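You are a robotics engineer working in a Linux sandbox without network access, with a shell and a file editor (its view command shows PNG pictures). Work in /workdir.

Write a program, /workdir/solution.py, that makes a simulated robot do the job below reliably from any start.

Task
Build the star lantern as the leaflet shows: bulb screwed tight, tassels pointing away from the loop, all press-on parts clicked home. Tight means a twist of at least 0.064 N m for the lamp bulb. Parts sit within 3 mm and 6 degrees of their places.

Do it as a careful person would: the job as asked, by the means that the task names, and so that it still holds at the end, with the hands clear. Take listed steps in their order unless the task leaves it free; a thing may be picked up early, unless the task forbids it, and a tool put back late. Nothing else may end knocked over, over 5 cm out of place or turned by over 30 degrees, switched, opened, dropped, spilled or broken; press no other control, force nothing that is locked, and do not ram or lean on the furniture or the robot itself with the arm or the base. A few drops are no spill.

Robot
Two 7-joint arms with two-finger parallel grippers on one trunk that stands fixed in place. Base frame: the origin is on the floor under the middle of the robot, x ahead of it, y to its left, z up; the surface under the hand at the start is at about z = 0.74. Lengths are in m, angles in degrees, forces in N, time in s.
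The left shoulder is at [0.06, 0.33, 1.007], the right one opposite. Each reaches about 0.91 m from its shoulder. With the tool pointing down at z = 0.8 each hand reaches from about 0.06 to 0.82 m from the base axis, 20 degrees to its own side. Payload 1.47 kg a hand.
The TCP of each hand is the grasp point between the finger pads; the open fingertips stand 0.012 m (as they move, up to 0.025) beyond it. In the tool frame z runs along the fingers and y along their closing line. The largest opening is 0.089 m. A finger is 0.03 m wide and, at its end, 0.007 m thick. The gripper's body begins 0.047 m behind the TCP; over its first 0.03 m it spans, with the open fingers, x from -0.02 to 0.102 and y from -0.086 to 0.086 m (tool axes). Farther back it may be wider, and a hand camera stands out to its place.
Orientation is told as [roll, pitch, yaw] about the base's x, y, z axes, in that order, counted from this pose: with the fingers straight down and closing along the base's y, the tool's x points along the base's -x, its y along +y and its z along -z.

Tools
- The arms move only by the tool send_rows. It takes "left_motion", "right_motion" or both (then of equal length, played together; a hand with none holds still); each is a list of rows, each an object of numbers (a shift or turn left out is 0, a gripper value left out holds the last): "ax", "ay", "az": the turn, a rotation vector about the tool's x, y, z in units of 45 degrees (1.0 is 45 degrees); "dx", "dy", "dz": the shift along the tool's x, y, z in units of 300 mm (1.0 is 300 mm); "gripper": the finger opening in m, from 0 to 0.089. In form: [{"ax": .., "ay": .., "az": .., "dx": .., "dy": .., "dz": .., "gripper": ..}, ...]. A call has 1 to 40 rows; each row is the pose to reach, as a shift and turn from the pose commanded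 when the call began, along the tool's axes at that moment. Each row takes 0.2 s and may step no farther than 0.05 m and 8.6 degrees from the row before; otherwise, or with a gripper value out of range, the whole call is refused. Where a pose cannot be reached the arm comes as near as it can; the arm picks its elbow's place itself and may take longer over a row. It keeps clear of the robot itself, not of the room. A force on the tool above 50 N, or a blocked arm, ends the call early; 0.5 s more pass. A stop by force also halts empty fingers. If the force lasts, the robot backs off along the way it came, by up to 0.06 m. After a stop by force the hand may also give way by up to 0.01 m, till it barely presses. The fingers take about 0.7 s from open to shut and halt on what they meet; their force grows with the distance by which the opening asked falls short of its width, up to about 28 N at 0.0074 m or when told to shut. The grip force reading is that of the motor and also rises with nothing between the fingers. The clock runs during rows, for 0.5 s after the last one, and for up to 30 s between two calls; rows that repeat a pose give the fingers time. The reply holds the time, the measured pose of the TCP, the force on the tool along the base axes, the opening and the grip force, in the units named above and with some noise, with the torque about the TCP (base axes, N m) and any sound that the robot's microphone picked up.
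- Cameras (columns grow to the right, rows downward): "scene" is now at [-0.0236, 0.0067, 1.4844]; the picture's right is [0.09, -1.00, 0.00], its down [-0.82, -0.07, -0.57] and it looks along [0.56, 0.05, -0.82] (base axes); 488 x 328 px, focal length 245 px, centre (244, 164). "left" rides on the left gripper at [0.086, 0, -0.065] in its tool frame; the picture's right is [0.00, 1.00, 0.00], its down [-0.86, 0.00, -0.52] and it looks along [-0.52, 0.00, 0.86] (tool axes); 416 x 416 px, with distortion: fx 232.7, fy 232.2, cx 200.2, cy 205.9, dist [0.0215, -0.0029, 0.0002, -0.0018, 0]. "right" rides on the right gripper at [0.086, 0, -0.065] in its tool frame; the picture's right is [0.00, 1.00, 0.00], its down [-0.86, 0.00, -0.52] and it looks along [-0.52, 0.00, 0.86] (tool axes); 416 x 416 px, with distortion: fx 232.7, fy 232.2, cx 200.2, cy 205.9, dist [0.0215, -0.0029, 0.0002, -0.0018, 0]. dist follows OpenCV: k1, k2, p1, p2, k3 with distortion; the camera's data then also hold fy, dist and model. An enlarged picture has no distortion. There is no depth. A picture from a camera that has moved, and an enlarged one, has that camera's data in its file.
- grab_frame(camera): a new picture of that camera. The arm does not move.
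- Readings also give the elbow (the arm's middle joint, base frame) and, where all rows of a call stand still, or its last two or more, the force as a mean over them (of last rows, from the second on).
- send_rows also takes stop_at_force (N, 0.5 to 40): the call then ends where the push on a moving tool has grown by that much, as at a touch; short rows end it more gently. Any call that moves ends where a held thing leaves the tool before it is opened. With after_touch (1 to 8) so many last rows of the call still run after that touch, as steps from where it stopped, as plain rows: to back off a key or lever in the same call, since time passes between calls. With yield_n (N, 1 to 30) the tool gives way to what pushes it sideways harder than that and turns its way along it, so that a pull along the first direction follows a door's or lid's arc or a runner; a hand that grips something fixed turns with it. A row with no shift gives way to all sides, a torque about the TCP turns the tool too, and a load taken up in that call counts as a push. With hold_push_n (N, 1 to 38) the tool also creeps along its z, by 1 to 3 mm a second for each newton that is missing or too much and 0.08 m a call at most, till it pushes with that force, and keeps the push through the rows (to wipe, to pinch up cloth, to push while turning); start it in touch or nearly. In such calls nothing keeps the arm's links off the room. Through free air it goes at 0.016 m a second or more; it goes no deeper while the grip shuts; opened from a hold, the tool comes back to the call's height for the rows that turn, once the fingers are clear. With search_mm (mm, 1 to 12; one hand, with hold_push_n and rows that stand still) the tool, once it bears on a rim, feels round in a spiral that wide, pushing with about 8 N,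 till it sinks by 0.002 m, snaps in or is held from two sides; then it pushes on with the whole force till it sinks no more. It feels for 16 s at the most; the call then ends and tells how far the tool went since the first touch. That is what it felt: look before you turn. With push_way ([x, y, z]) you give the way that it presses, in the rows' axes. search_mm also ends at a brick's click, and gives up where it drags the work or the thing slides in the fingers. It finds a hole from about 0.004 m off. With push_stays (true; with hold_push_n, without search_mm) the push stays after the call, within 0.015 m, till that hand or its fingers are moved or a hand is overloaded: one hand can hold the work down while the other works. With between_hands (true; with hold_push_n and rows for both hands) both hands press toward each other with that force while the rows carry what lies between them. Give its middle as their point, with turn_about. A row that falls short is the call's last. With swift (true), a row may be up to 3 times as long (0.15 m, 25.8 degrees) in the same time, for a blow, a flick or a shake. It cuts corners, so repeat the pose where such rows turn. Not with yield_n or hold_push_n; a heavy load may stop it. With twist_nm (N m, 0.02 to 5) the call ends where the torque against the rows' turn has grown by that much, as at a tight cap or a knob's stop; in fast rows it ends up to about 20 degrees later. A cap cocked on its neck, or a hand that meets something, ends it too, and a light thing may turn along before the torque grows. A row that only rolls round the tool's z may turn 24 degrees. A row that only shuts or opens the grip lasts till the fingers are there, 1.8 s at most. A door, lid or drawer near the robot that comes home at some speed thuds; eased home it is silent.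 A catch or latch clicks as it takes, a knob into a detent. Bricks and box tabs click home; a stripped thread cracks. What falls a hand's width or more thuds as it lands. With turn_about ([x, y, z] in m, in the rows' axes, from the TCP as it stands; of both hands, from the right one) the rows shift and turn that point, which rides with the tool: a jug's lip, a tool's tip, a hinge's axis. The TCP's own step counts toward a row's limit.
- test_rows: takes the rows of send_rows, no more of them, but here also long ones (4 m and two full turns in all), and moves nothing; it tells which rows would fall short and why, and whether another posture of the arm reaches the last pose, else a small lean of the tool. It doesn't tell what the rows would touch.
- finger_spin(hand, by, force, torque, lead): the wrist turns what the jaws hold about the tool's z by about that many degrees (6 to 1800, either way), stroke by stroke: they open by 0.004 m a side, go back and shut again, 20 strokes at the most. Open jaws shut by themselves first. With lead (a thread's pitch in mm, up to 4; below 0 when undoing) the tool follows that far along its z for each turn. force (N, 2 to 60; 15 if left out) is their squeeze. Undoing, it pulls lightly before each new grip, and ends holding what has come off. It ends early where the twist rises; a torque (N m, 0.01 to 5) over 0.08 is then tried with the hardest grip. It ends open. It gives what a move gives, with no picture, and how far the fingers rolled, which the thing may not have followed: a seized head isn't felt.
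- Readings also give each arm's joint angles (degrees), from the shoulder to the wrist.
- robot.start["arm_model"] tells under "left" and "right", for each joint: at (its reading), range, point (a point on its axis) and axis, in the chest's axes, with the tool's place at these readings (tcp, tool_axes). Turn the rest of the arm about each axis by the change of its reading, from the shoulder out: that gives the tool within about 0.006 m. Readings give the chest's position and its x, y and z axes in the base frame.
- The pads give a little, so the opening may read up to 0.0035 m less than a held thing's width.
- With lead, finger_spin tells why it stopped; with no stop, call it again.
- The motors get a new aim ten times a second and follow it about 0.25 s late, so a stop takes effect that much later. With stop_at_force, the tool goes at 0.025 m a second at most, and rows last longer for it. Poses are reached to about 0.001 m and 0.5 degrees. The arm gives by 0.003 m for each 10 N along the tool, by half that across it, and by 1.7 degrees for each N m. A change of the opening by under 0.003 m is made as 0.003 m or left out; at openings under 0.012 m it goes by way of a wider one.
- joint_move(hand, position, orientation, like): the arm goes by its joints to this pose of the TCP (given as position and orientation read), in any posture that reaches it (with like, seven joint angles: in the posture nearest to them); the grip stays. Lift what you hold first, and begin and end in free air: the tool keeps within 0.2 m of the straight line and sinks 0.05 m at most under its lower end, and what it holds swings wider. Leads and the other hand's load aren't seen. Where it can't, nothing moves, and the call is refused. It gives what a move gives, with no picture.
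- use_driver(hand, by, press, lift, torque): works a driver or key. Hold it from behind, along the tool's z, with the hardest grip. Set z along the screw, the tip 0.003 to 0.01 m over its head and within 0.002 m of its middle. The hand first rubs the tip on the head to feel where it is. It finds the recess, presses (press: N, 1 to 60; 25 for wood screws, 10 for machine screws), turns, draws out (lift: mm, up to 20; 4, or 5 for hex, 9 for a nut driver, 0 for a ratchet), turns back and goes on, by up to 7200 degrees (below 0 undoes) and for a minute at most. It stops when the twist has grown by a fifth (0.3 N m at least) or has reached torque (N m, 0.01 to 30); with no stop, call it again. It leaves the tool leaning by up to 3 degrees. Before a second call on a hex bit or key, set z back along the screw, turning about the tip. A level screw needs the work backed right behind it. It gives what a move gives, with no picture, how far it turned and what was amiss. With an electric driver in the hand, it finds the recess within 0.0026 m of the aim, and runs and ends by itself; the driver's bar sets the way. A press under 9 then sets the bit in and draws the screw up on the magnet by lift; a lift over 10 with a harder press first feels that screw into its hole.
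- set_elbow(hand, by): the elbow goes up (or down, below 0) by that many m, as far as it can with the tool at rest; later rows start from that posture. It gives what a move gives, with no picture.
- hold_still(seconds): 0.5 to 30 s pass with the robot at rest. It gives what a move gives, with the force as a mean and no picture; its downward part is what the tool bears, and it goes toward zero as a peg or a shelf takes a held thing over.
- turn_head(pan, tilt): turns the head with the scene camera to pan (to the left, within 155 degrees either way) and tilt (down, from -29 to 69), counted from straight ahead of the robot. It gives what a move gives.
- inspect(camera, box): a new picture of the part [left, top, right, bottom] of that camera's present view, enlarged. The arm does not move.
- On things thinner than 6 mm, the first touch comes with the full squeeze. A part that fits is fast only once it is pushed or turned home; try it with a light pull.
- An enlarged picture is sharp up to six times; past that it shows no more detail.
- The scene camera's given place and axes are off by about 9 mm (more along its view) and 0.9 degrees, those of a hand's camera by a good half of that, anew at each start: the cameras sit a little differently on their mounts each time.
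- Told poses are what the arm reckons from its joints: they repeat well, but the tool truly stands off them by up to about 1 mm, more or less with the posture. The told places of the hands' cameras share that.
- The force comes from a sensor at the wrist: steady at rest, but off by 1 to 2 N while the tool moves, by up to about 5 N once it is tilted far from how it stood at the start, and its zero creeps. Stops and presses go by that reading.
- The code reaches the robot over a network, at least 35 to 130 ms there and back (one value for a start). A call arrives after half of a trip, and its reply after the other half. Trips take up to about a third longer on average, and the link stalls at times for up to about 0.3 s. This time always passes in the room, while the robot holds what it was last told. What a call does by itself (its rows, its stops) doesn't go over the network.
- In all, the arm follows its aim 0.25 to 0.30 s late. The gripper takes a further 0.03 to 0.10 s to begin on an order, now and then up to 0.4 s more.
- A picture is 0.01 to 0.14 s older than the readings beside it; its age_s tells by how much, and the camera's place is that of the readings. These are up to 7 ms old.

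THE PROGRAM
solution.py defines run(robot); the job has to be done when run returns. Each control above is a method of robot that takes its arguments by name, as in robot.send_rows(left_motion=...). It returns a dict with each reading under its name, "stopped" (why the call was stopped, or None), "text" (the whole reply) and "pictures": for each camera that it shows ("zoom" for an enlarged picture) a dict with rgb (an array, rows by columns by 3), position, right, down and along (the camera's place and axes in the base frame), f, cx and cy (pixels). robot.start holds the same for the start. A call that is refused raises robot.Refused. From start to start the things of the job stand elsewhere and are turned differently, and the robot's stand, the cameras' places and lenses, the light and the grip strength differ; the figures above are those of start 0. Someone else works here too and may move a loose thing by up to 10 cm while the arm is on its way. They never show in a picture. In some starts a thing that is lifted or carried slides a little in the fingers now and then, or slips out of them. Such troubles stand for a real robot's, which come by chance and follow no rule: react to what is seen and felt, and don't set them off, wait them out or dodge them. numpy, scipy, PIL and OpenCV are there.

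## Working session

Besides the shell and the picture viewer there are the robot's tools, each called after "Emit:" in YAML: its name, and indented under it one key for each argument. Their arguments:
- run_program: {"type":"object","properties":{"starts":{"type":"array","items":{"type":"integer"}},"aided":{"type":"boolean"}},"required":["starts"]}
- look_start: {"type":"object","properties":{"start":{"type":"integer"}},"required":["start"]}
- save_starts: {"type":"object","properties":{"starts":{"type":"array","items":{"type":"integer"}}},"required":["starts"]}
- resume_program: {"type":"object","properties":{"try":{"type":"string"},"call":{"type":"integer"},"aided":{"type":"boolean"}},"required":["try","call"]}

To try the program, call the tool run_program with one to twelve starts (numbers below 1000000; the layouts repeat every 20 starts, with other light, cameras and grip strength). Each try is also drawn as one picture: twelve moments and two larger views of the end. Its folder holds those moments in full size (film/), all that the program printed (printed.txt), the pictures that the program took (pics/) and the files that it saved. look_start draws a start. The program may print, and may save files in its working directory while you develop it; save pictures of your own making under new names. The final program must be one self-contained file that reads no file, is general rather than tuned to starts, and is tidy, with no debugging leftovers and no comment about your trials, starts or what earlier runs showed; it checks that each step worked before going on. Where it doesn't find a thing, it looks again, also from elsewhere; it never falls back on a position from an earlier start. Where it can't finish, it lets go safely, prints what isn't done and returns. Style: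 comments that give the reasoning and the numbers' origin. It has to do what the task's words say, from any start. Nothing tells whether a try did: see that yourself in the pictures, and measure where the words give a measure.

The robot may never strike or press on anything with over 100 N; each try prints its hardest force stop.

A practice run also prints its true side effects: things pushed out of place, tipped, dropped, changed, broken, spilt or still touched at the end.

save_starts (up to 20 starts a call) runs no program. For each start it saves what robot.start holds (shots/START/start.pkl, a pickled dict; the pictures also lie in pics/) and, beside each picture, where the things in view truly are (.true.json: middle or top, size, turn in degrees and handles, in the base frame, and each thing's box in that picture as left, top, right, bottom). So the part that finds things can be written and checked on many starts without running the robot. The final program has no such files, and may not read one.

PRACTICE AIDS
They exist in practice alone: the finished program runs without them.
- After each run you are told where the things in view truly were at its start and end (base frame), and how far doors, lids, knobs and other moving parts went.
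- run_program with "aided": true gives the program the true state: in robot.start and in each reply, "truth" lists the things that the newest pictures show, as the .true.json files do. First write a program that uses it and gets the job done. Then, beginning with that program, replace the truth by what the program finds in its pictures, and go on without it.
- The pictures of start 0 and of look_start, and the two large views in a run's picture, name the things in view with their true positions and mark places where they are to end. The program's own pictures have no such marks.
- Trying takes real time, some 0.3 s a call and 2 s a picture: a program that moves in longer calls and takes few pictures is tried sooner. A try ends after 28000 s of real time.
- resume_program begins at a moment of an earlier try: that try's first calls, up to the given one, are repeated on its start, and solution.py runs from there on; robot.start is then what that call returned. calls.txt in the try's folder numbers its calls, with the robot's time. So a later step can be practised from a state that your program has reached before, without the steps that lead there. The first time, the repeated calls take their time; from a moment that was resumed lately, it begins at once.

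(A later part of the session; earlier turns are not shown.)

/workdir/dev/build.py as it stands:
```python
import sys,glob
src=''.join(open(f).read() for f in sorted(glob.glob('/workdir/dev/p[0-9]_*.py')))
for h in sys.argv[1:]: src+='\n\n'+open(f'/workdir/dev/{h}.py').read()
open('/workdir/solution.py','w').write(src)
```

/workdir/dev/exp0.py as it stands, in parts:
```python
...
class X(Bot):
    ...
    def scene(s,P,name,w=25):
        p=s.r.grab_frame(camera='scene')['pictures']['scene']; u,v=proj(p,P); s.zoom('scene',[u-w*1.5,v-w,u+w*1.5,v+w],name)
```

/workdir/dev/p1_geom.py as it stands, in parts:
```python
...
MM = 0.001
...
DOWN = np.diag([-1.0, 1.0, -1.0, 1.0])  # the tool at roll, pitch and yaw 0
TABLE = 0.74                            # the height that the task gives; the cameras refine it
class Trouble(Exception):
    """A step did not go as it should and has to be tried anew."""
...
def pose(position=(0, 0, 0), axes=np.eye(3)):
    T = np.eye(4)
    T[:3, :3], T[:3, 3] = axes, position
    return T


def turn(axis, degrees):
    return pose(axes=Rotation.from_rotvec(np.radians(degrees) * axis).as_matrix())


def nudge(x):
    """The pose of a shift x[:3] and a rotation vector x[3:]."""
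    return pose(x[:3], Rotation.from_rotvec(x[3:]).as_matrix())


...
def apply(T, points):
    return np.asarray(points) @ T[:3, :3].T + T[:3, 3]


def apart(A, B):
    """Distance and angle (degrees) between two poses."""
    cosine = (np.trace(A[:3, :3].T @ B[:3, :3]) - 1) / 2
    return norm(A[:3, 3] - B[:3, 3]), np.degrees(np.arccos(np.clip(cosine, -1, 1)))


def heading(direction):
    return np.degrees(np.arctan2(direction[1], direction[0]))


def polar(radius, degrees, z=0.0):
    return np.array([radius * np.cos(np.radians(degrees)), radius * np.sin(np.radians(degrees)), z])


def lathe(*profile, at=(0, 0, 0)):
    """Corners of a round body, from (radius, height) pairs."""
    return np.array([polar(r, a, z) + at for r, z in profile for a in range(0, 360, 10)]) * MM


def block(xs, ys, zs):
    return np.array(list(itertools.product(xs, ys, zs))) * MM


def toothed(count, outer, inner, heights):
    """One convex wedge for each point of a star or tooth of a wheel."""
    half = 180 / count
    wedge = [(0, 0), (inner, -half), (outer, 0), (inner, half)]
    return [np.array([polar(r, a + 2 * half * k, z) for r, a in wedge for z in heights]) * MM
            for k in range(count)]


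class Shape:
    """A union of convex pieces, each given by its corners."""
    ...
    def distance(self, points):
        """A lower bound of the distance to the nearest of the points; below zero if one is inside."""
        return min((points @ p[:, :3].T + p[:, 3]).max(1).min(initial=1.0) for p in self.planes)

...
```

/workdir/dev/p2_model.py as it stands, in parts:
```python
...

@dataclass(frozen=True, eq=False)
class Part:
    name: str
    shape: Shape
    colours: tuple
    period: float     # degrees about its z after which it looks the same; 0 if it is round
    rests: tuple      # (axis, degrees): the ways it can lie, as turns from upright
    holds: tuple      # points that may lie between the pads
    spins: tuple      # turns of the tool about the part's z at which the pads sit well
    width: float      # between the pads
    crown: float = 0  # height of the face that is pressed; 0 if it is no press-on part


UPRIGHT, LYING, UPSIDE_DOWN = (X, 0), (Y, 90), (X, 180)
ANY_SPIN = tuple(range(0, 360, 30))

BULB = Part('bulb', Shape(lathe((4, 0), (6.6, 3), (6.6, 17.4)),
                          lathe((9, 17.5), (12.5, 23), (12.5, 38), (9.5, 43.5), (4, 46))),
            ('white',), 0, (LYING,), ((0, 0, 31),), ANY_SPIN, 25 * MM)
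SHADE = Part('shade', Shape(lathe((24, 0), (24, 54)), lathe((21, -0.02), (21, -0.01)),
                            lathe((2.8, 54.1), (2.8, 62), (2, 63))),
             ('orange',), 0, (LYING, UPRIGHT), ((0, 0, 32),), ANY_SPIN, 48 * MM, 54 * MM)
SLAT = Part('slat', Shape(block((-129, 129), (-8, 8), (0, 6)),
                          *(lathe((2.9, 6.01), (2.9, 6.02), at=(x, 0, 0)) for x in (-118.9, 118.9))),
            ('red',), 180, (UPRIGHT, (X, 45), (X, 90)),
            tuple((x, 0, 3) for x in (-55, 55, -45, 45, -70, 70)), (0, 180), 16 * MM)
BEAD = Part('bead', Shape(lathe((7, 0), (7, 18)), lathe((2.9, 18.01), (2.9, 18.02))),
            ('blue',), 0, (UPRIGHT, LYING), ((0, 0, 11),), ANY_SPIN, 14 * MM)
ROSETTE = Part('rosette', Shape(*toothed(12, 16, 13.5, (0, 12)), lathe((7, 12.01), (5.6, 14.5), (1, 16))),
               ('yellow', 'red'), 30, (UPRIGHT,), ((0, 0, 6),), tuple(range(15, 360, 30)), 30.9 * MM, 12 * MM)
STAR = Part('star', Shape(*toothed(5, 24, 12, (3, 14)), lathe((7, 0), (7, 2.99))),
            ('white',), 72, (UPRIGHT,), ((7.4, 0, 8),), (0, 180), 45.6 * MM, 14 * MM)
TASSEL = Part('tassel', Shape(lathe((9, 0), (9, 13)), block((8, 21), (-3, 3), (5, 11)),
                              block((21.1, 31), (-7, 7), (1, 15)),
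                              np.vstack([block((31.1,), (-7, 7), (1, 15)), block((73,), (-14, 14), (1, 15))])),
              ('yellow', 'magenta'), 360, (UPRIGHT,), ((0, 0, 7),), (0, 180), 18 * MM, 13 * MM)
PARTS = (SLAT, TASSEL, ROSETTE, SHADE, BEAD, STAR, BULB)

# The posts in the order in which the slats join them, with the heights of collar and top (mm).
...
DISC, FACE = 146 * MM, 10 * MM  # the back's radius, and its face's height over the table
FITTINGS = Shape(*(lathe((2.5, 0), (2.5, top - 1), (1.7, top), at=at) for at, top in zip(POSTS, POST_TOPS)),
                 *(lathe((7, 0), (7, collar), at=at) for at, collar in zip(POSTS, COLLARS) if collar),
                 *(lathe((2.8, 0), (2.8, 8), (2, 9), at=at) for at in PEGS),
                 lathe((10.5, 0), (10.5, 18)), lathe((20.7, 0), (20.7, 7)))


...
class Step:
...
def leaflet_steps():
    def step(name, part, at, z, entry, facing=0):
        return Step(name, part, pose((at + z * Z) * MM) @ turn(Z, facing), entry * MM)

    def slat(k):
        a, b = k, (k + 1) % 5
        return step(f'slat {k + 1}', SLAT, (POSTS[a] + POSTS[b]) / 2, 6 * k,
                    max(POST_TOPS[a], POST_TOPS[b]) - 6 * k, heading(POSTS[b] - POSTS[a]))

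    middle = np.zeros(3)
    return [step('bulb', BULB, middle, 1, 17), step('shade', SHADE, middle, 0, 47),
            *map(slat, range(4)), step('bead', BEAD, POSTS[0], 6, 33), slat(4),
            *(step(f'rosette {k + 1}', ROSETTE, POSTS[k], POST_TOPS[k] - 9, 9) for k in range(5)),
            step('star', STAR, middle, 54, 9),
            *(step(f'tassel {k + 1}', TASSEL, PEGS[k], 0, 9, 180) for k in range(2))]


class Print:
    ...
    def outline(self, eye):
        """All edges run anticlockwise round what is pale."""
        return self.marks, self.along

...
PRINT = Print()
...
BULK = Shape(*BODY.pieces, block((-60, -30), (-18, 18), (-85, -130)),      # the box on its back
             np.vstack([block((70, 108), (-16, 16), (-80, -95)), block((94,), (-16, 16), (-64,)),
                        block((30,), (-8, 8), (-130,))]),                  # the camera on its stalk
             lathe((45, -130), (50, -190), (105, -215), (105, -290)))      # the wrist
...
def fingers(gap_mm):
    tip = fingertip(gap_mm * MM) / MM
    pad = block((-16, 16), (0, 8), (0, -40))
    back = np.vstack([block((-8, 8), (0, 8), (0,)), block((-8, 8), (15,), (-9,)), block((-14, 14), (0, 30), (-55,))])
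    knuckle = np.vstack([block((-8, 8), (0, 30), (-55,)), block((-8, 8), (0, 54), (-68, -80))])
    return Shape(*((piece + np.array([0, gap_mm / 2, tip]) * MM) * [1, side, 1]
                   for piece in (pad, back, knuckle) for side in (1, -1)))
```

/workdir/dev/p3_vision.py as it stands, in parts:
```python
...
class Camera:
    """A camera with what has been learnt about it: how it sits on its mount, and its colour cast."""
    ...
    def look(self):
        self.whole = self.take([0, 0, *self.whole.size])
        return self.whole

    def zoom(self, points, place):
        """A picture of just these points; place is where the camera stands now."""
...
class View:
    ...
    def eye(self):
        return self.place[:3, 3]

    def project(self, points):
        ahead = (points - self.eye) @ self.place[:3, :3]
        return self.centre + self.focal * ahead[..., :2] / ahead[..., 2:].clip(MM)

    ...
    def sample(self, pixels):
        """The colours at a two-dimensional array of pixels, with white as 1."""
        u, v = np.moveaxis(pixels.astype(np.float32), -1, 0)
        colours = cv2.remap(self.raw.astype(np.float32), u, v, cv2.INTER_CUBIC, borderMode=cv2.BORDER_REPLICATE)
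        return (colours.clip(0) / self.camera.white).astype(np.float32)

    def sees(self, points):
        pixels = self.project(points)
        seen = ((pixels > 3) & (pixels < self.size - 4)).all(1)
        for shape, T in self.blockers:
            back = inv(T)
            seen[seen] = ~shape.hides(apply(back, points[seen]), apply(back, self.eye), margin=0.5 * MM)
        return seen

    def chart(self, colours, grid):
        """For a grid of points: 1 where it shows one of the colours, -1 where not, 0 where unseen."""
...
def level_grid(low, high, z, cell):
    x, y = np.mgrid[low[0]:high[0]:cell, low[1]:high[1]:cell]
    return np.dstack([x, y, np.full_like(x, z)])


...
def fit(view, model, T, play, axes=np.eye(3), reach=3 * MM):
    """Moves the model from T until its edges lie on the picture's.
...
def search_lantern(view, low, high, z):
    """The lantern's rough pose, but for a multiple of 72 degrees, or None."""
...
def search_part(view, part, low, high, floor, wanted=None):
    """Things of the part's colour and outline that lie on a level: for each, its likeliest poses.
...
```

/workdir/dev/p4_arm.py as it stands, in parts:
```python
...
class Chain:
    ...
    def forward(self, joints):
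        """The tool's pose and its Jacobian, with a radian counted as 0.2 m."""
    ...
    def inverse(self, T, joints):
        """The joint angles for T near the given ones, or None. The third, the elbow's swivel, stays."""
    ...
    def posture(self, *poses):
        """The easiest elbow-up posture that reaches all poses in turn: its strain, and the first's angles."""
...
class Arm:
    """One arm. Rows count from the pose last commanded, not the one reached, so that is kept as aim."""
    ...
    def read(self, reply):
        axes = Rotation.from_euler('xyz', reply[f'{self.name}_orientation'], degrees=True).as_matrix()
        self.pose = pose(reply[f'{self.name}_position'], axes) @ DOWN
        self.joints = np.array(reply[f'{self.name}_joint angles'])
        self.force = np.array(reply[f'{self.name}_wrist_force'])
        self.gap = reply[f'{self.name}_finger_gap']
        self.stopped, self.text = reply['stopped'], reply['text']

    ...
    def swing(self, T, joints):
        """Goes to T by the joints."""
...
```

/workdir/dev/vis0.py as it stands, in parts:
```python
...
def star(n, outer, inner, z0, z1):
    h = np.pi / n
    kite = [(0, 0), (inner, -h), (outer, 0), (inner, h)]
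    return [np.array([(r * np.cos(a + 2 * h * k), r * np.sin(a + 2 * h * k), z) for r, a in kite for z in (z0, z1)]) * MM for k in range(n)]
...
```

```bash
cd /workdir; python - <<'EOF'
import re
s=open('dev/p2_model.py').read()
a=s.index('@dataclass(frozen=True, eq=False)\nclass Part'); b=s.index('PARTS = ')
s=s[:a]+'''@dataclass(frozen=True, eq=False)
class Part:
    name: str
    shape: Shape
    colours: tuple
    period: float        # degrees about its z after which it looks the same; 0 if it is round
    rests: tuple         # (axis, degrees): the ways it can lie, as turns from upright
    holds: tuple         # points (mm) that may lie between the pads, the best first
    spins: tuple         # turns of the tool about the part's z at which the pads sit well
    width: float         # between the pads
    crown: tuple = None  # press-on parts: the height of the face to press, and the finger gap for it

    def turns(self):
        return [turn(Z, angle) for angle in range(0, 360, self.period or 30)]


UPRIGHT, LYING, UPSIDE_DOWN = (X, 0), (Y, 90), (X, 180)

BULB = Part('bulb', Shape(lathe((4, 0), (6.6, 3), (6.6, 17.4)),
                          lathe((9, 17.5), (12.5, 23), (12.5, 38), (9.5, 43.5), (4, 46))),
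            ('white',), 0, (LYING,), ((0, 0, 31),), (0,), 25 * MM)
SHADE = Part('shade', Shape(lathe((24, 0), (24, 54)), lathe((21, -0.02), (21, -0.01)),
                            lathe((2.8, 54.1), (2.8, 62), (2, 63))),
             ('orange',), 0, (LYING, UPRIGHT), ((0, 0, 32),), (0,), 48 * MM, (54 * MM, 16 * MM))
SLAT = Part('slat', Shape(block((-129, 129), (-8, 8), (0, 6)),
                          *(lathe((2.9, 6.01), (2.9, 6.02), at=(x, 0, 0)) for x in (-118.9, 118.9))),
            ('red',), 180, (UPRIGHT,), ((50, 0, 3), (40, 0, 3), (70, 0, 3)), (0, 180), 16 * MM)
BEAD = Part('bead', Shape(lathe((7, 0), (7, 18)), lathe((2.9, 18.01), (2.9, 18.02))),
            ('blue',), 0, (UPRIGHT, LYING), ((0, 0, 11),), (0,), 14 * MM)
ROSETTE = Part('rosette', Shape(*toothed(12, 16, 13.5, (0, 12)), lathe((7, 12.01), (5.6, 14.5), (1, 16))),
               ('yellow', 'red'), 30, (UPRIGHT,), ((0, 0, 6),), (15,), 30.9 * MM, (12 * MM, 17 * MM))
STAR = Part('star', Shape(*toothed(5, 24, 12, (3, 14)), lathe((7, 0), (7, 2.99))),
            ('white',), 72, (UPRIGHT,), ((7.4, 0, 8),), (0, 180), 45.6 * MM, (14 * MM, 0))
TASSEL = Part('tassel', Shape(lathe((9, 0), (9, 13)), block((8, 21), (-3, 3), (5, 11)),
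                              block((21.1, 31), (-7, 7), (1, 15)),
                              np.vstack([block((31.1,), (-7, 7), (1, 15)), block((73,), (-14, 14), (1, 15))])),
              ('yellow', 'magenta'), 360, (UPRIGHT,), ((0, 0, 7),), (0, 180), 18 * MM, (13 * MM, 0))
'''+s[b:]
s=s.replace("step('shade', SHADE, middle, 0, 47)","step('shade', SHADE, middle, 0, 7)")
s=s.replace("lathe((10.5, 0), (10.5, 18)), lathe((20.7, 0), (20.7, 7)))","lathe((10.5, 0), (10.5, 18)), lathe((20.7, 0), (20.7, 7)))\nRIM = Shape(lathe((146, -8), (146, 0)), lathe((11, -5), (11, -2), at=(157, 0, 0)))  # with the loop")
open('dev/p2_model.py','w').write(s)
EOF
cat > dev/p5_world.py <<'EOF'


# ---------------------------------------------------------------------------------------------
# What is where

@dataclass(eq=False)
class Thing:
    part: Part
    pose: np.ndarray

    @property
    def cloud(self):
        return apply(self.pose, self.part.shape.cloud)

    @property
    def middle(self):
        return self.cloud.mean(0)


class Table:
    """The lantern, the loose parts and whatever else stands in the way."""

    def __init__(self, arms):
        self.height, self.lantern = TABLE, None
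        self.fitted, self.loose = [], []
        self.leaflet = self.clutter = np.empty((0, 3))
        # Each arm stands on a column of about 0.07 m radius under its shoulder.
        self.columns = np.array([arm.shoulder + polar(0.075, a, z) for arm in arms
                                 for a in range(0, 360, 10) for z in np.arange(-0.27, 0.08, 0.015)])

    def assembly(self):
        return [(FITTINGS, self.lantern)] + [(step.part.shape, self.lantern @ step.seat) for step in self.fitted]

    def obstacles(self, without=None):
        clouds = [self.columns, self.leaflet, self.clutter] + [t.cloud for t in self.loose if t is not without]
        if self.lantern is not None:
            clouds += [apply(T, shape.cloud) for shape, T in self.assembly() + [(RIM, self.lantern)]]
        return np.vstack(clouds)

    def clearance(self, T, gap, points, held=None):
        """The room round a hand at T. What lies below the fingertips is left to the caller."""
        hand = fingers(round(gap / MM))
        local = apply(inv(T), points)
        beside = (points[:, 2] > apply(T, hand.corners)[:, 2].min()) & (norm(local, axis=1) < 0.14)
        room = min(hand.distance(local[beside]),
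                   BULK.distance(local[norm(local + 0.15 * Z, axis=1) < 0.25]) - 5 * MM,
                   apply(T, BULK.corners)[:, 2].min() - self.height - FACE - 5 * MM)
        if held:
            part, G = held
            room = min(room, part.shape.distance(apply(inv(G), local[norm(local, axis=1) < 0.25])))
        return room

    def track_lantern(self, view, guess=None, play=(2, 2, 1, 0.2, 0.2, 1)):
        """The lantern's pose in a view that shows it within a few millimetres of the guess, or None."""
        guess = self.lantern if guess is None else guess
        others = view.blockers
        view.blockers = others + [(shape, guess @ inv(self.lantern) @ T) for shape, T in self.assembly()]
        T, found = fit(view, PRINT, guess, play, reach=2 * max(play[:2]) * MM)
        view.blockers = others
        return T if found > 0.55 else None

    def find_lantern(self, view, play):
        """The lantern's pose wherever the view shows it, or None."""
        T = search_lantern(view, (0.15, -0.45), (0.9, 0.45), self.height + FACE)
        if T is None:
            return None
        if self.lantern is None:
            self.lantern = T
        T = self.track_lantern(view, T, play)
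        if T is None:
            return None
        # The print repeats every 72 degrees; the posts, collars, pegs and slats don't.
        models = [(FITTINGS, np.eye(4))] + [(SLAT.shape, step.seat) for step in self.fitted if step.part is SLAT]
        return max((T @ turn(Z, 72 * k) for k in range(5)),
                   key=lambda U: sum(fit(view, shape, U @ seat, [0.01] * 6, reach=0)[1] for shape, seat in models))

    def balance(self, view, lantern):
        """Takes the camera's colour cast from the white halves of the printed star's points."""
        spots = apply(lantern, [polar(r * MM, 72 * k + a) for k in range(5) for r, a in WHITE_SPOTS])
        view.camera.white = view.camera.white * np.median(view.sample(view.project(spots[view.sees(spots)])[None])[0], axis=0)

    def find_leaflet(self, view):
        """Marks the leaflet as a wall that rises from the first white behind the lantern."""
        centre = self.lantern[:3, 3]
        grid = level_grid(centre + [DISC + 0.025, -0.4, 0], centre + [0.42, 0.4, 0], self.height, 4 * MM)
        white = cv2.morphologyEx((view.chart(('white',), grid) > 0).astype(np.uint8), cv2.MORPH_CLOSE, np.ones((9, 9)))
        count, labels, stats, _ = cv2.connectedComponentsWithStats(white)
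        if count > 1:
            sheet = labels == stats[1:, 4].argmax() + 1
            columns = np.flatnonzero(sheet.any(0))
            foot = grid[sheet.argmax(0)[columns], columns]
        else:
            foot = grid[0]
        self.leaflet = np.array([spot + [0.1 * z, 0, z] for spot in foot[::3] for z in np.arange(0, 0.3, 0.012)])

    def on_lantern(self, points):
        return norm((points - self.lantern[:3, 3])[..., :2], axis=-1) < DISC

    def spot(self, view, part, low, high):
        """The parts of one kind that a view shows within a rectangle, each with how well it fits."""
        floors = (RACK, 0) if part is SLAT else (MM,)  # the mat is 2 mm thick
        play = (3, 3, 8, 5, 5, 3) if part is SLAT else (2, 2, 1.5, 1.5, 1.5, 6)
        found = []
        for floor in floors:
            for _, likely in search_part(view, part, low, high, self.height + floor, lambda grid: ~self.on_lantern(grid)):
                T, score = max((fit(view, part.shape, T, play) for T in likely), key=lambda result: result[1])
                found.append((score, Thing(part, T)))
        kept = []
        for score, thing in sorted(found, key=lambda result: -result[0]):
            if all(norm((thing.middle - other.middle)[1::-1] * [1, 0.3 if part is SLAT else 1]) > 12 * MM for _, other in kept):
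                kept.append((score, thing))
        return kept


WHITE_SPOTS = [(50, 12), (65, 7), (80, 4), (45, 20)]
RACK = 14 * MM
EOF
cat > dev/p6_job.py <<'EOF'


# ---------------------------------------------------------------------------------------------
# The job

class Job:
    def __init__(self, robot):
        self.robot = robot
        self.arms = self.left, self.right = Arm(robot, 'left'), Arm(robot, 'right')
        self.table = Table(self.arms)
        self.scene = Camera(robot, 'scene')
        self.parked = set()

    # ----- getting about

    def way_is_clear(self, arm, start, end, points):
        """Whether the hand, and what it holds, passes everything as the joints turn evenly."""
        count = int(np.abs(end - start).max() / 4) + 3
        path = [arm.chain.forward(joints)[0] for joints in np.linspace(start, end, count)]
        places = np.array([T[:3, 3] for T in path])
        if norm(places - np.linspace(places[0], places[-1], count), axis=1).max() > 0.18:
            return False  # joint_move would take another way than this one

        def room(T):
            lowest = apply(T, fingers(round(arm.gap / MM)).corners)[:, 2].min()
            if arm.held:
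                lowest = min(lowest, apply(T @ arm.held[1], arm.held[0].shape.corners)[:, 2].min())
            return min(self.table.clearance(T, arm.gap, points, arm.held), lowest - self.table.height - 0.03,
                       fingers(round(arm.gap / MM)).distance(apply(inv(T), points)))

        needed = min(0.02, room(path[0]) - 2 * MM, room(path[-1]) - 2 * MM)
        return all(room(T) > needed for T in path[1:-1])

    def travel(self, arm, T, joints):
        """Takes the hand to T in that posture: straight if it can, else higher up or nearer the robot."""
        self.parked.discard(arm)
        points = self.table.obstacles()
        for up, back in ((0, 0), (0.04, 0), (0.1, 0), (0.1, 0.1), (0.2, 0.15), (0.2, 0.25)):
            legs = []
            for U, near in ((arm.aim, arm.joints), (T, joints)):
                out = (U[:3, 3] - arm.shoulder) * [1, 1, 0]
                U = pose(up * Z - out / norm(out) * np.clip(norm(out) - 0.35, 0, back)) @ U
                legs.append((U, arm.chain.inverse(U, near)))
            legs = [leg for leg in legs if up and arm.chain.strain(leg[1]) < np.inf] + [(T, joints)]
            for pieces in (1, 2, 3):
                way, start = [], arm.joints
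                for U, end in legs:
                    share = pieces if np.abs(end - start).max() > 45 else 1
                    way += [(arm.chain.forward(q)[0], q) for q in np.linspace(start, end, share + 1)[1:-1]] + [(U, end)]
                    start = end
                postures = [arm.joints] + [q for _, q in way]
                if all(self.way_is_clear(arm, a, b, points) for a, b in itertools.pairwise(postures)):
                    for U, q in way:
                        arm.swing(U, q)
                    return
        raise Trouble(f'no clear way for the {arm.name} arm')

    def choose(self, arm, options, start=None):
        """The cheapest of (cost, poses) options, with the posture's strain and the way there added."""
        start = arm.joints if start is None else start
        best = np.inf, None, None
        for cost, poses in sorted(options, key=lambda option: option[0]):
            if cost >= best[0]:
                break
            strain, joints = arm.chain.posture(*poses)
            if joints is not None and cost + strain + np.abs(joints - start).max() / 200 < best[0]:
                best = cost + strain + np.abs(joints - start).max() / 200, poses, joints
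        return best

    def visit(self, arm, poses):
        """Takes the hand to the easiest of the poses."""
        points = self.table.obstacles()
        _, chosen, joints = self.choose(arm, [(0, [T]) for T in poses if self.table.clearance(T, arm.gap, points) > 0.02])
        if chosen is None:
            raise Trouble(f'out of the {arm.name} arm\'s reach')
        self.travel(arm, chosen[0], joints)

    def park(self, arm):
        """Beside its own shoulder a hand is out of the other's way and out of the head's view."""
        if arm not in self.parked:
            spot = [0.15, 1.85 * arm.shoulder[1], self.table.height + 0.26]
            self.visit(arm, [pose(spot) @ turn(Z, a) @ DOWN for a in range(0, 360, 45)])
            self.parked.add(arm)

    def use(self, arm):
        self.park(self.left if arm is self.right else self.right)

    def facing(self, arm, target, distance, yaw, tilt=0):
        """The tool's pose in which its camera looks at the target from that distance."""
        T = turn(Z, yaw) @ turn(Y, tilt) @ DOWN
        return pose(target - apply(T @ arm.lens, distance * Z)) @ T

    # ----- learning the scene

    def scene_view(self, low, high):
        corners = block((low[0], high[0]), (low[1], high[1]), (self.table.height,)) / MM
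        return self.scene.zoom(corners, self.scene.whole.place)

    def calibrate(self, arm):
        """Finds how the hand's camera sits on its mount: from all sides it must show the same lantern."""
        self.use(arm)
        table, sightings = self.table, []
        centre = table.lantern[:3, 3]
        outward = heading(centre - arm.shoulder)
        for yaw, tilt in ((60, 0), (120, 30), (180, 0), (240, 30), (300, 0), (90, -15), (270, -15)):
            try:
                self.visit(arm, [self.facing(arm, centre, 0.26, outward + yaw, tilt)])
            except Trouble:
                continue
            view = arm.look()
            T = table.find_lantern(view, (4, 4, 8, 1, 1, 2))
            if T is not None:
                sightings.append((view, T))
            if len(sightings) == 5:
                break
        if len(sightings) < 3:
            raise Trouble('the lantern was not seen from enough sides')
        # Each view tells the lantern's turn by itself; the one that most of them agree on holds.
        view, first = min(sightings, key=lambda a: sum(apart(a[1], b[1])[1] for b in sightings))
        marks = PRINT.star[::2]
        seen = [apply(inv(view.place) @ min((T @ turn(Z, 72 * k) for k in range(5)), key=lambda U: apart(U, first)[1]), marks)
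                for view, T in sightings]

        def lantern(x):
            return pose(x[6:9]) @ turn(Z, x[9])

        def misses(x):
            rows = [apply(view.told @ nudge(x[:6]), points) - apply(lantern(x), marks)
                    for (view, _), points in zip(sightings, seen)]
            return np.r_[np.ravel(rows), x[8] - table.height - FACE] / MM

        x = least_squares(misses, np.r_[np.zeros(6), first[:3, 3], heading(first[:, 0])], loss='soft_l1', x_scale='jac').x
        arm.camera.mount, table.lantern = nudge(x[:6]), lantern(x)
        table.balance(view, table.lantern)

    def prepare(self):
        table = self.table
        for arm in self.arms:
            self.park(arm)
        self.robot.turn_head(pan=0, tilt=55)
        self.scene.look()
        T = table.find_lantern(self.scene_view((0.25, -0.35), (0.85, 0.35)), (5, 5, 10, 1, 1, 2))
        if T is None:
            raise Trouble('the lantern was not found')
        table.lantern = T
        view = self.scene_view(T[:3, 3] - [0.2, 0.3, 0], T[:3, 3] + [0.42, 0.3, 0])
        table.balance(view, T)
        table.find_leaflet(view)
        for arm in self.arms:
            self.calibrate(arm)
EOF
cat > dev/hook.py <<'EOF'
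# ======================= dev harness =======================
import pickle, time
from PIL import Image
np.set_printoptions(precision=4, suppress=True, linewidth=200)
class Spy:
    def __init__(s, r, n=0): s._r=r; s.n=n; s.start=r.start; s.Refused=r.Refused; s.truth={}; s.clock=0; s.last=None
    def __getattr__(s, name):
        f=getattr(s._r,name)
        def g(**kw):
            s.n+=1; rep=f(**kw); s.last=rep; s.clock=rep.get('clock',s.clock)
            if 'truth' in rep and name in('inspect','grab_frame'): s.truth=rep['truth']
            if name=='inspect':
                p=rep['pictures']['zoom']; s.pic=(s.n,kw['camera'],p)
            return rep
        return g
def log(*a): print(f'[{SPY.n} {SPY.clock:.0f}s]',*a)
def six(T): return np.r_[T[:3,3]/MM, Rotation.from_matrix(T[:3,:3]).as_euler('xyz',degrees=True)].round(2)
def draw(view, items, sc=2):
    im = cv2.resize(view.raw, None, fx=sc, fy=sc, interpolation=cv2.INTER_CUBIC)
    for shape, T in items:
        P, _ = shape.outline(apply(inv(T), view.eye)); P=apply(T,P)
        for u, v in view.project(P[view.sees(P)]):
            cv2.circle(im, (int(((u + .5) * sc - .5) * 16), int(((v + .5) * sc - .5) * 16)), 12, (0, 255, 255), -1, cv2.LINE_AA, 4)
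    return im
def dump(view,name,**extra):
    pickle.dump(dict(pic=SPY.pic[2],n=SPY.pic[0],cam=view.camera.name,mount=view.camera.mount,white=view.camera.white,truth=SPY.truth,**extra),open(name+'.pkl','wb'))
EOF
cat > dev/e1.py <<'EOF'
def run(robot):
    global SPY
    SPY=Spy(robot); t0=time.time()
    of=Table.find_lantern
    def fl(self,view,play):
        T=of(self,view,play); log('lantern',view.camera.name,None if T is None else six(T)); dump(view,f'L{SPY.n}',T=T); return T
    Table.find_lantern=fl
    job=Job(SPY); job.prepare(); t=job.table
    for a in job.arms: log(a.name,six(a.camera.mount),a.camera.white)
    log('lantern',six(t.lantern),'leaflet',t.leaflet.min(0),t.leaflet.max(0),job.scene.white, time.time()-t0)
    job.park(job.right)
    for k,(lo,hi) in enumerate([((0.25,0.1),(0.85,0.65)),((0.2,-0.3),(0.85,0.3)),((0.2,-0.68),(0.85,-0.1))]):
        v=job.scene_view(lo,hi); dump(v,f'S{k}',lantern=t.lantern)
    robot.grab_frame(camera='scene'); truth=robot.grab_frame(camera='scene')['truth']; pickle.dump(truth,open('truth.pkl','wb'))
    rng=np.random.default_rng(int(t.lantern[0,3]*1e6)); seen=[]
    for th in truth:
        n=th['name']
        if n=='lantern back': log(th); continue
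        if n=='rosette' and seen.count(n)>=2: continue
        if n=='star slat' and th['tilt']==0 and th['centre'][2]==0.757 and seen.count(n)>=1: continue
        seen.append(n); arm=job.left if n=='star slat' else job.right; job.use(arm); c=np.array(th['centre'])
        for rep in range(3 if n=='tassel' else 1):
            a0=th['yaw'] if n=='star slat' else rng.uniform(0,360)
            try:
                R=[turn(Z,a0+a)@turn(Y,tl)@DOWN for a in ((0,180) if n=='star slat' else (0,60)) for tl in (0,)]
                job.visit(arm,[pose(c+0.09*Z-(0.05*r[:3,0] if n=='star slat' else 0))@r for r in R])
            except Trouble as e: log(n,e); continue
            r=0.15 if n=='star slat' else 0.05
            v=arm.look(c+block((-r,r),(-r,r),(0,))/MM); dump(v,f'P{SPY.n}',th=th,tool=arm.pose,gap=arm.gap,lantern=t.lantern)
    log('end',time.time()-t0)
EOF
python dev/build.py hook e1
```

```text
(no output)
```

Emit:
run_program:
  starts: [0]
  aided: true

```text
start 0: the program ran to its end; ended at 79 s after 60 calls; force stops 0; side effects: none; picture: runs/021_start0/film.png
truly, at the start (base frame, m): lantern back middle [0.529, 0.1, 0.766], turned -90.0 degrees; star slat middle [0.49, 0.31, 0.757], turned 4.0 degrees; star slat middle [0.51, 0.364, 0.757], turned -1.0 degrees; star slat middle [0.487, 0.415, 0.757], turned 0.0 degrees; star slat middle [0.475, 0.458, 0.757], turned -5.0 degrees; star slat middle [0.449, 0.521, 0.757], turned -5.0 degrees; spacer bead middle [0.642, -0.13, 0.749], turned -30.0 degrees; rosette middle [0.338, 0.037, 0.75], turned -17.0 degrees; rosette middle [0.448, -0.099, 0.748], turned -77.0 degrees; rosette middle [0.594, -0.211, 0.748], turned -70.0 degrees; rosette middle [0.446, -0.164,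 0.748], turned 123.0 degrees; rosette middle [0.534, -0.336, 0.748], turned 105.0 degrees; lamp bulb middle [0.364, -0.147, 0.752], turned 95.0 degrees; lamp shade middle [0.675, -0.239, 0.764], turned -62.0 degrees; centre star middle [0.462, -0.232, 0.747], turned 11.0 degrees; tassel middle [0.312, -0.089, 0.75], turned 170.0 degrees
truly, at the end (base frame, m): lantern back middle [0.529, 0.1, 0.766], turned -90.0 degrees; star slat middle [0.49, 0.31, 0.757], turned 4.0 degrees; star slat middle [0.51, 0.364, 0.757], turned -1.0 degrees; star slat middle [0.487, 0.415, 0.757], turned 0.0 degrees; star slat middle [0.475, 0.458, 0.757], turned -5.0 degrees; star slat middle [0.449, 0.521, 0.757], turned -5.0 degrees; spacer bead middle [0.642, -0.13, 0.749], turned -30.0 degrees; rosette middle [0.338, 0.037, 0.75], turned -17.0 degrees; rosette middle [0.448, -0.099, 0.748], turned -77.0 degrees; rosette middle [0.594, -0.211, 0.748], turned -70.0 degrees; rosette middle [0.446, -0.164, 0.748], turned 123.0 degrees; lamp bulb middle [0.364, -0.147, 0.752], turned 95.0 degrees; lamp shade middle [0.675, -0.239, 0.764], turned -62.0 degrees; centre star middle [0.462, -0.232, 0.747], turned 11.0 degrees; tassel middle [0.312, -0.089, 0.75], turned 170.0 degrees; tassel middle [0.335, -0.416, 0.749], turned -123.0 degrees
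[8 9s] lantern scene [517.09 104.77 755.97   0.08  -0.09   0.46]
[11 13s] lantern left [522.73  99.38 744.7   -0.68   0.16  -0.6 ]
[13 15s] lantern left [521.67 100.68 743.43  -0.46  -0.8   -0.33]
[15 18s] lantern left [516.09 104.98 743.91   0.11  -0.61  -0.61]
[17 21s] lantern left [516.14 102.58 743.17   0.71  -0.13  -0.34]
[19 23s] lantern left [515.08  96.21 744.39   0.43   0.3   -0.59]
[23 32s] lantern right [517.79 104.72 744.07   0.19  -0.47  -0.02]
[25 34s] lantern right [517.52 102.18 743.28   0.47  -0.04   0.18]
[27 37s] lantern right [513.56  98.99 744.56   0.21   0.38  -0.08]
[29 40s] lantern right [515.75  99.79 743.24  -0.37   0.3    0.19]
[31 42s] lantern right [520.15  97.46 744.62  -0.59   0.    -0.05]
[31 42s] left [ 0.24 -2.52 -6.85 -0.5   0.65 -0.35] [178.2139 157.8593  88.207 ]
[31 42s] right [-0.25  0.54 -6.97  0.16  0.41  0.27] [181.9556 156.6471  83.4566]
[31 42s] lantern [517.23 100.45 750.26   0.     0.    -0.07] leaflet [0.8081 0.1088 0.74  ] [0.8889 0.1808 1.028 ] [204.0117 173.2594  88.5337] 35.96620798110962
[36 47s] {'name': 'lantern back', 'centre': [0.529, 0.1, 0.766], 'size': [0.292, 0.314, 0.048], 'yaw': -90.0, 'tilt': 0, 'foot_top_z': [0.742, 0.789]}
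[58 79s] end 63.47215533256531
```

```bash
cd /workdir; sed -i 's/^WHITE_SPOTS = .*/WHITE_SPOTS = [(50, -12), (65, -7), (80, -4), (45, -20)]/' dev/p5_world.py; python dev/build.py hook e1
```

```text
(no output)
```

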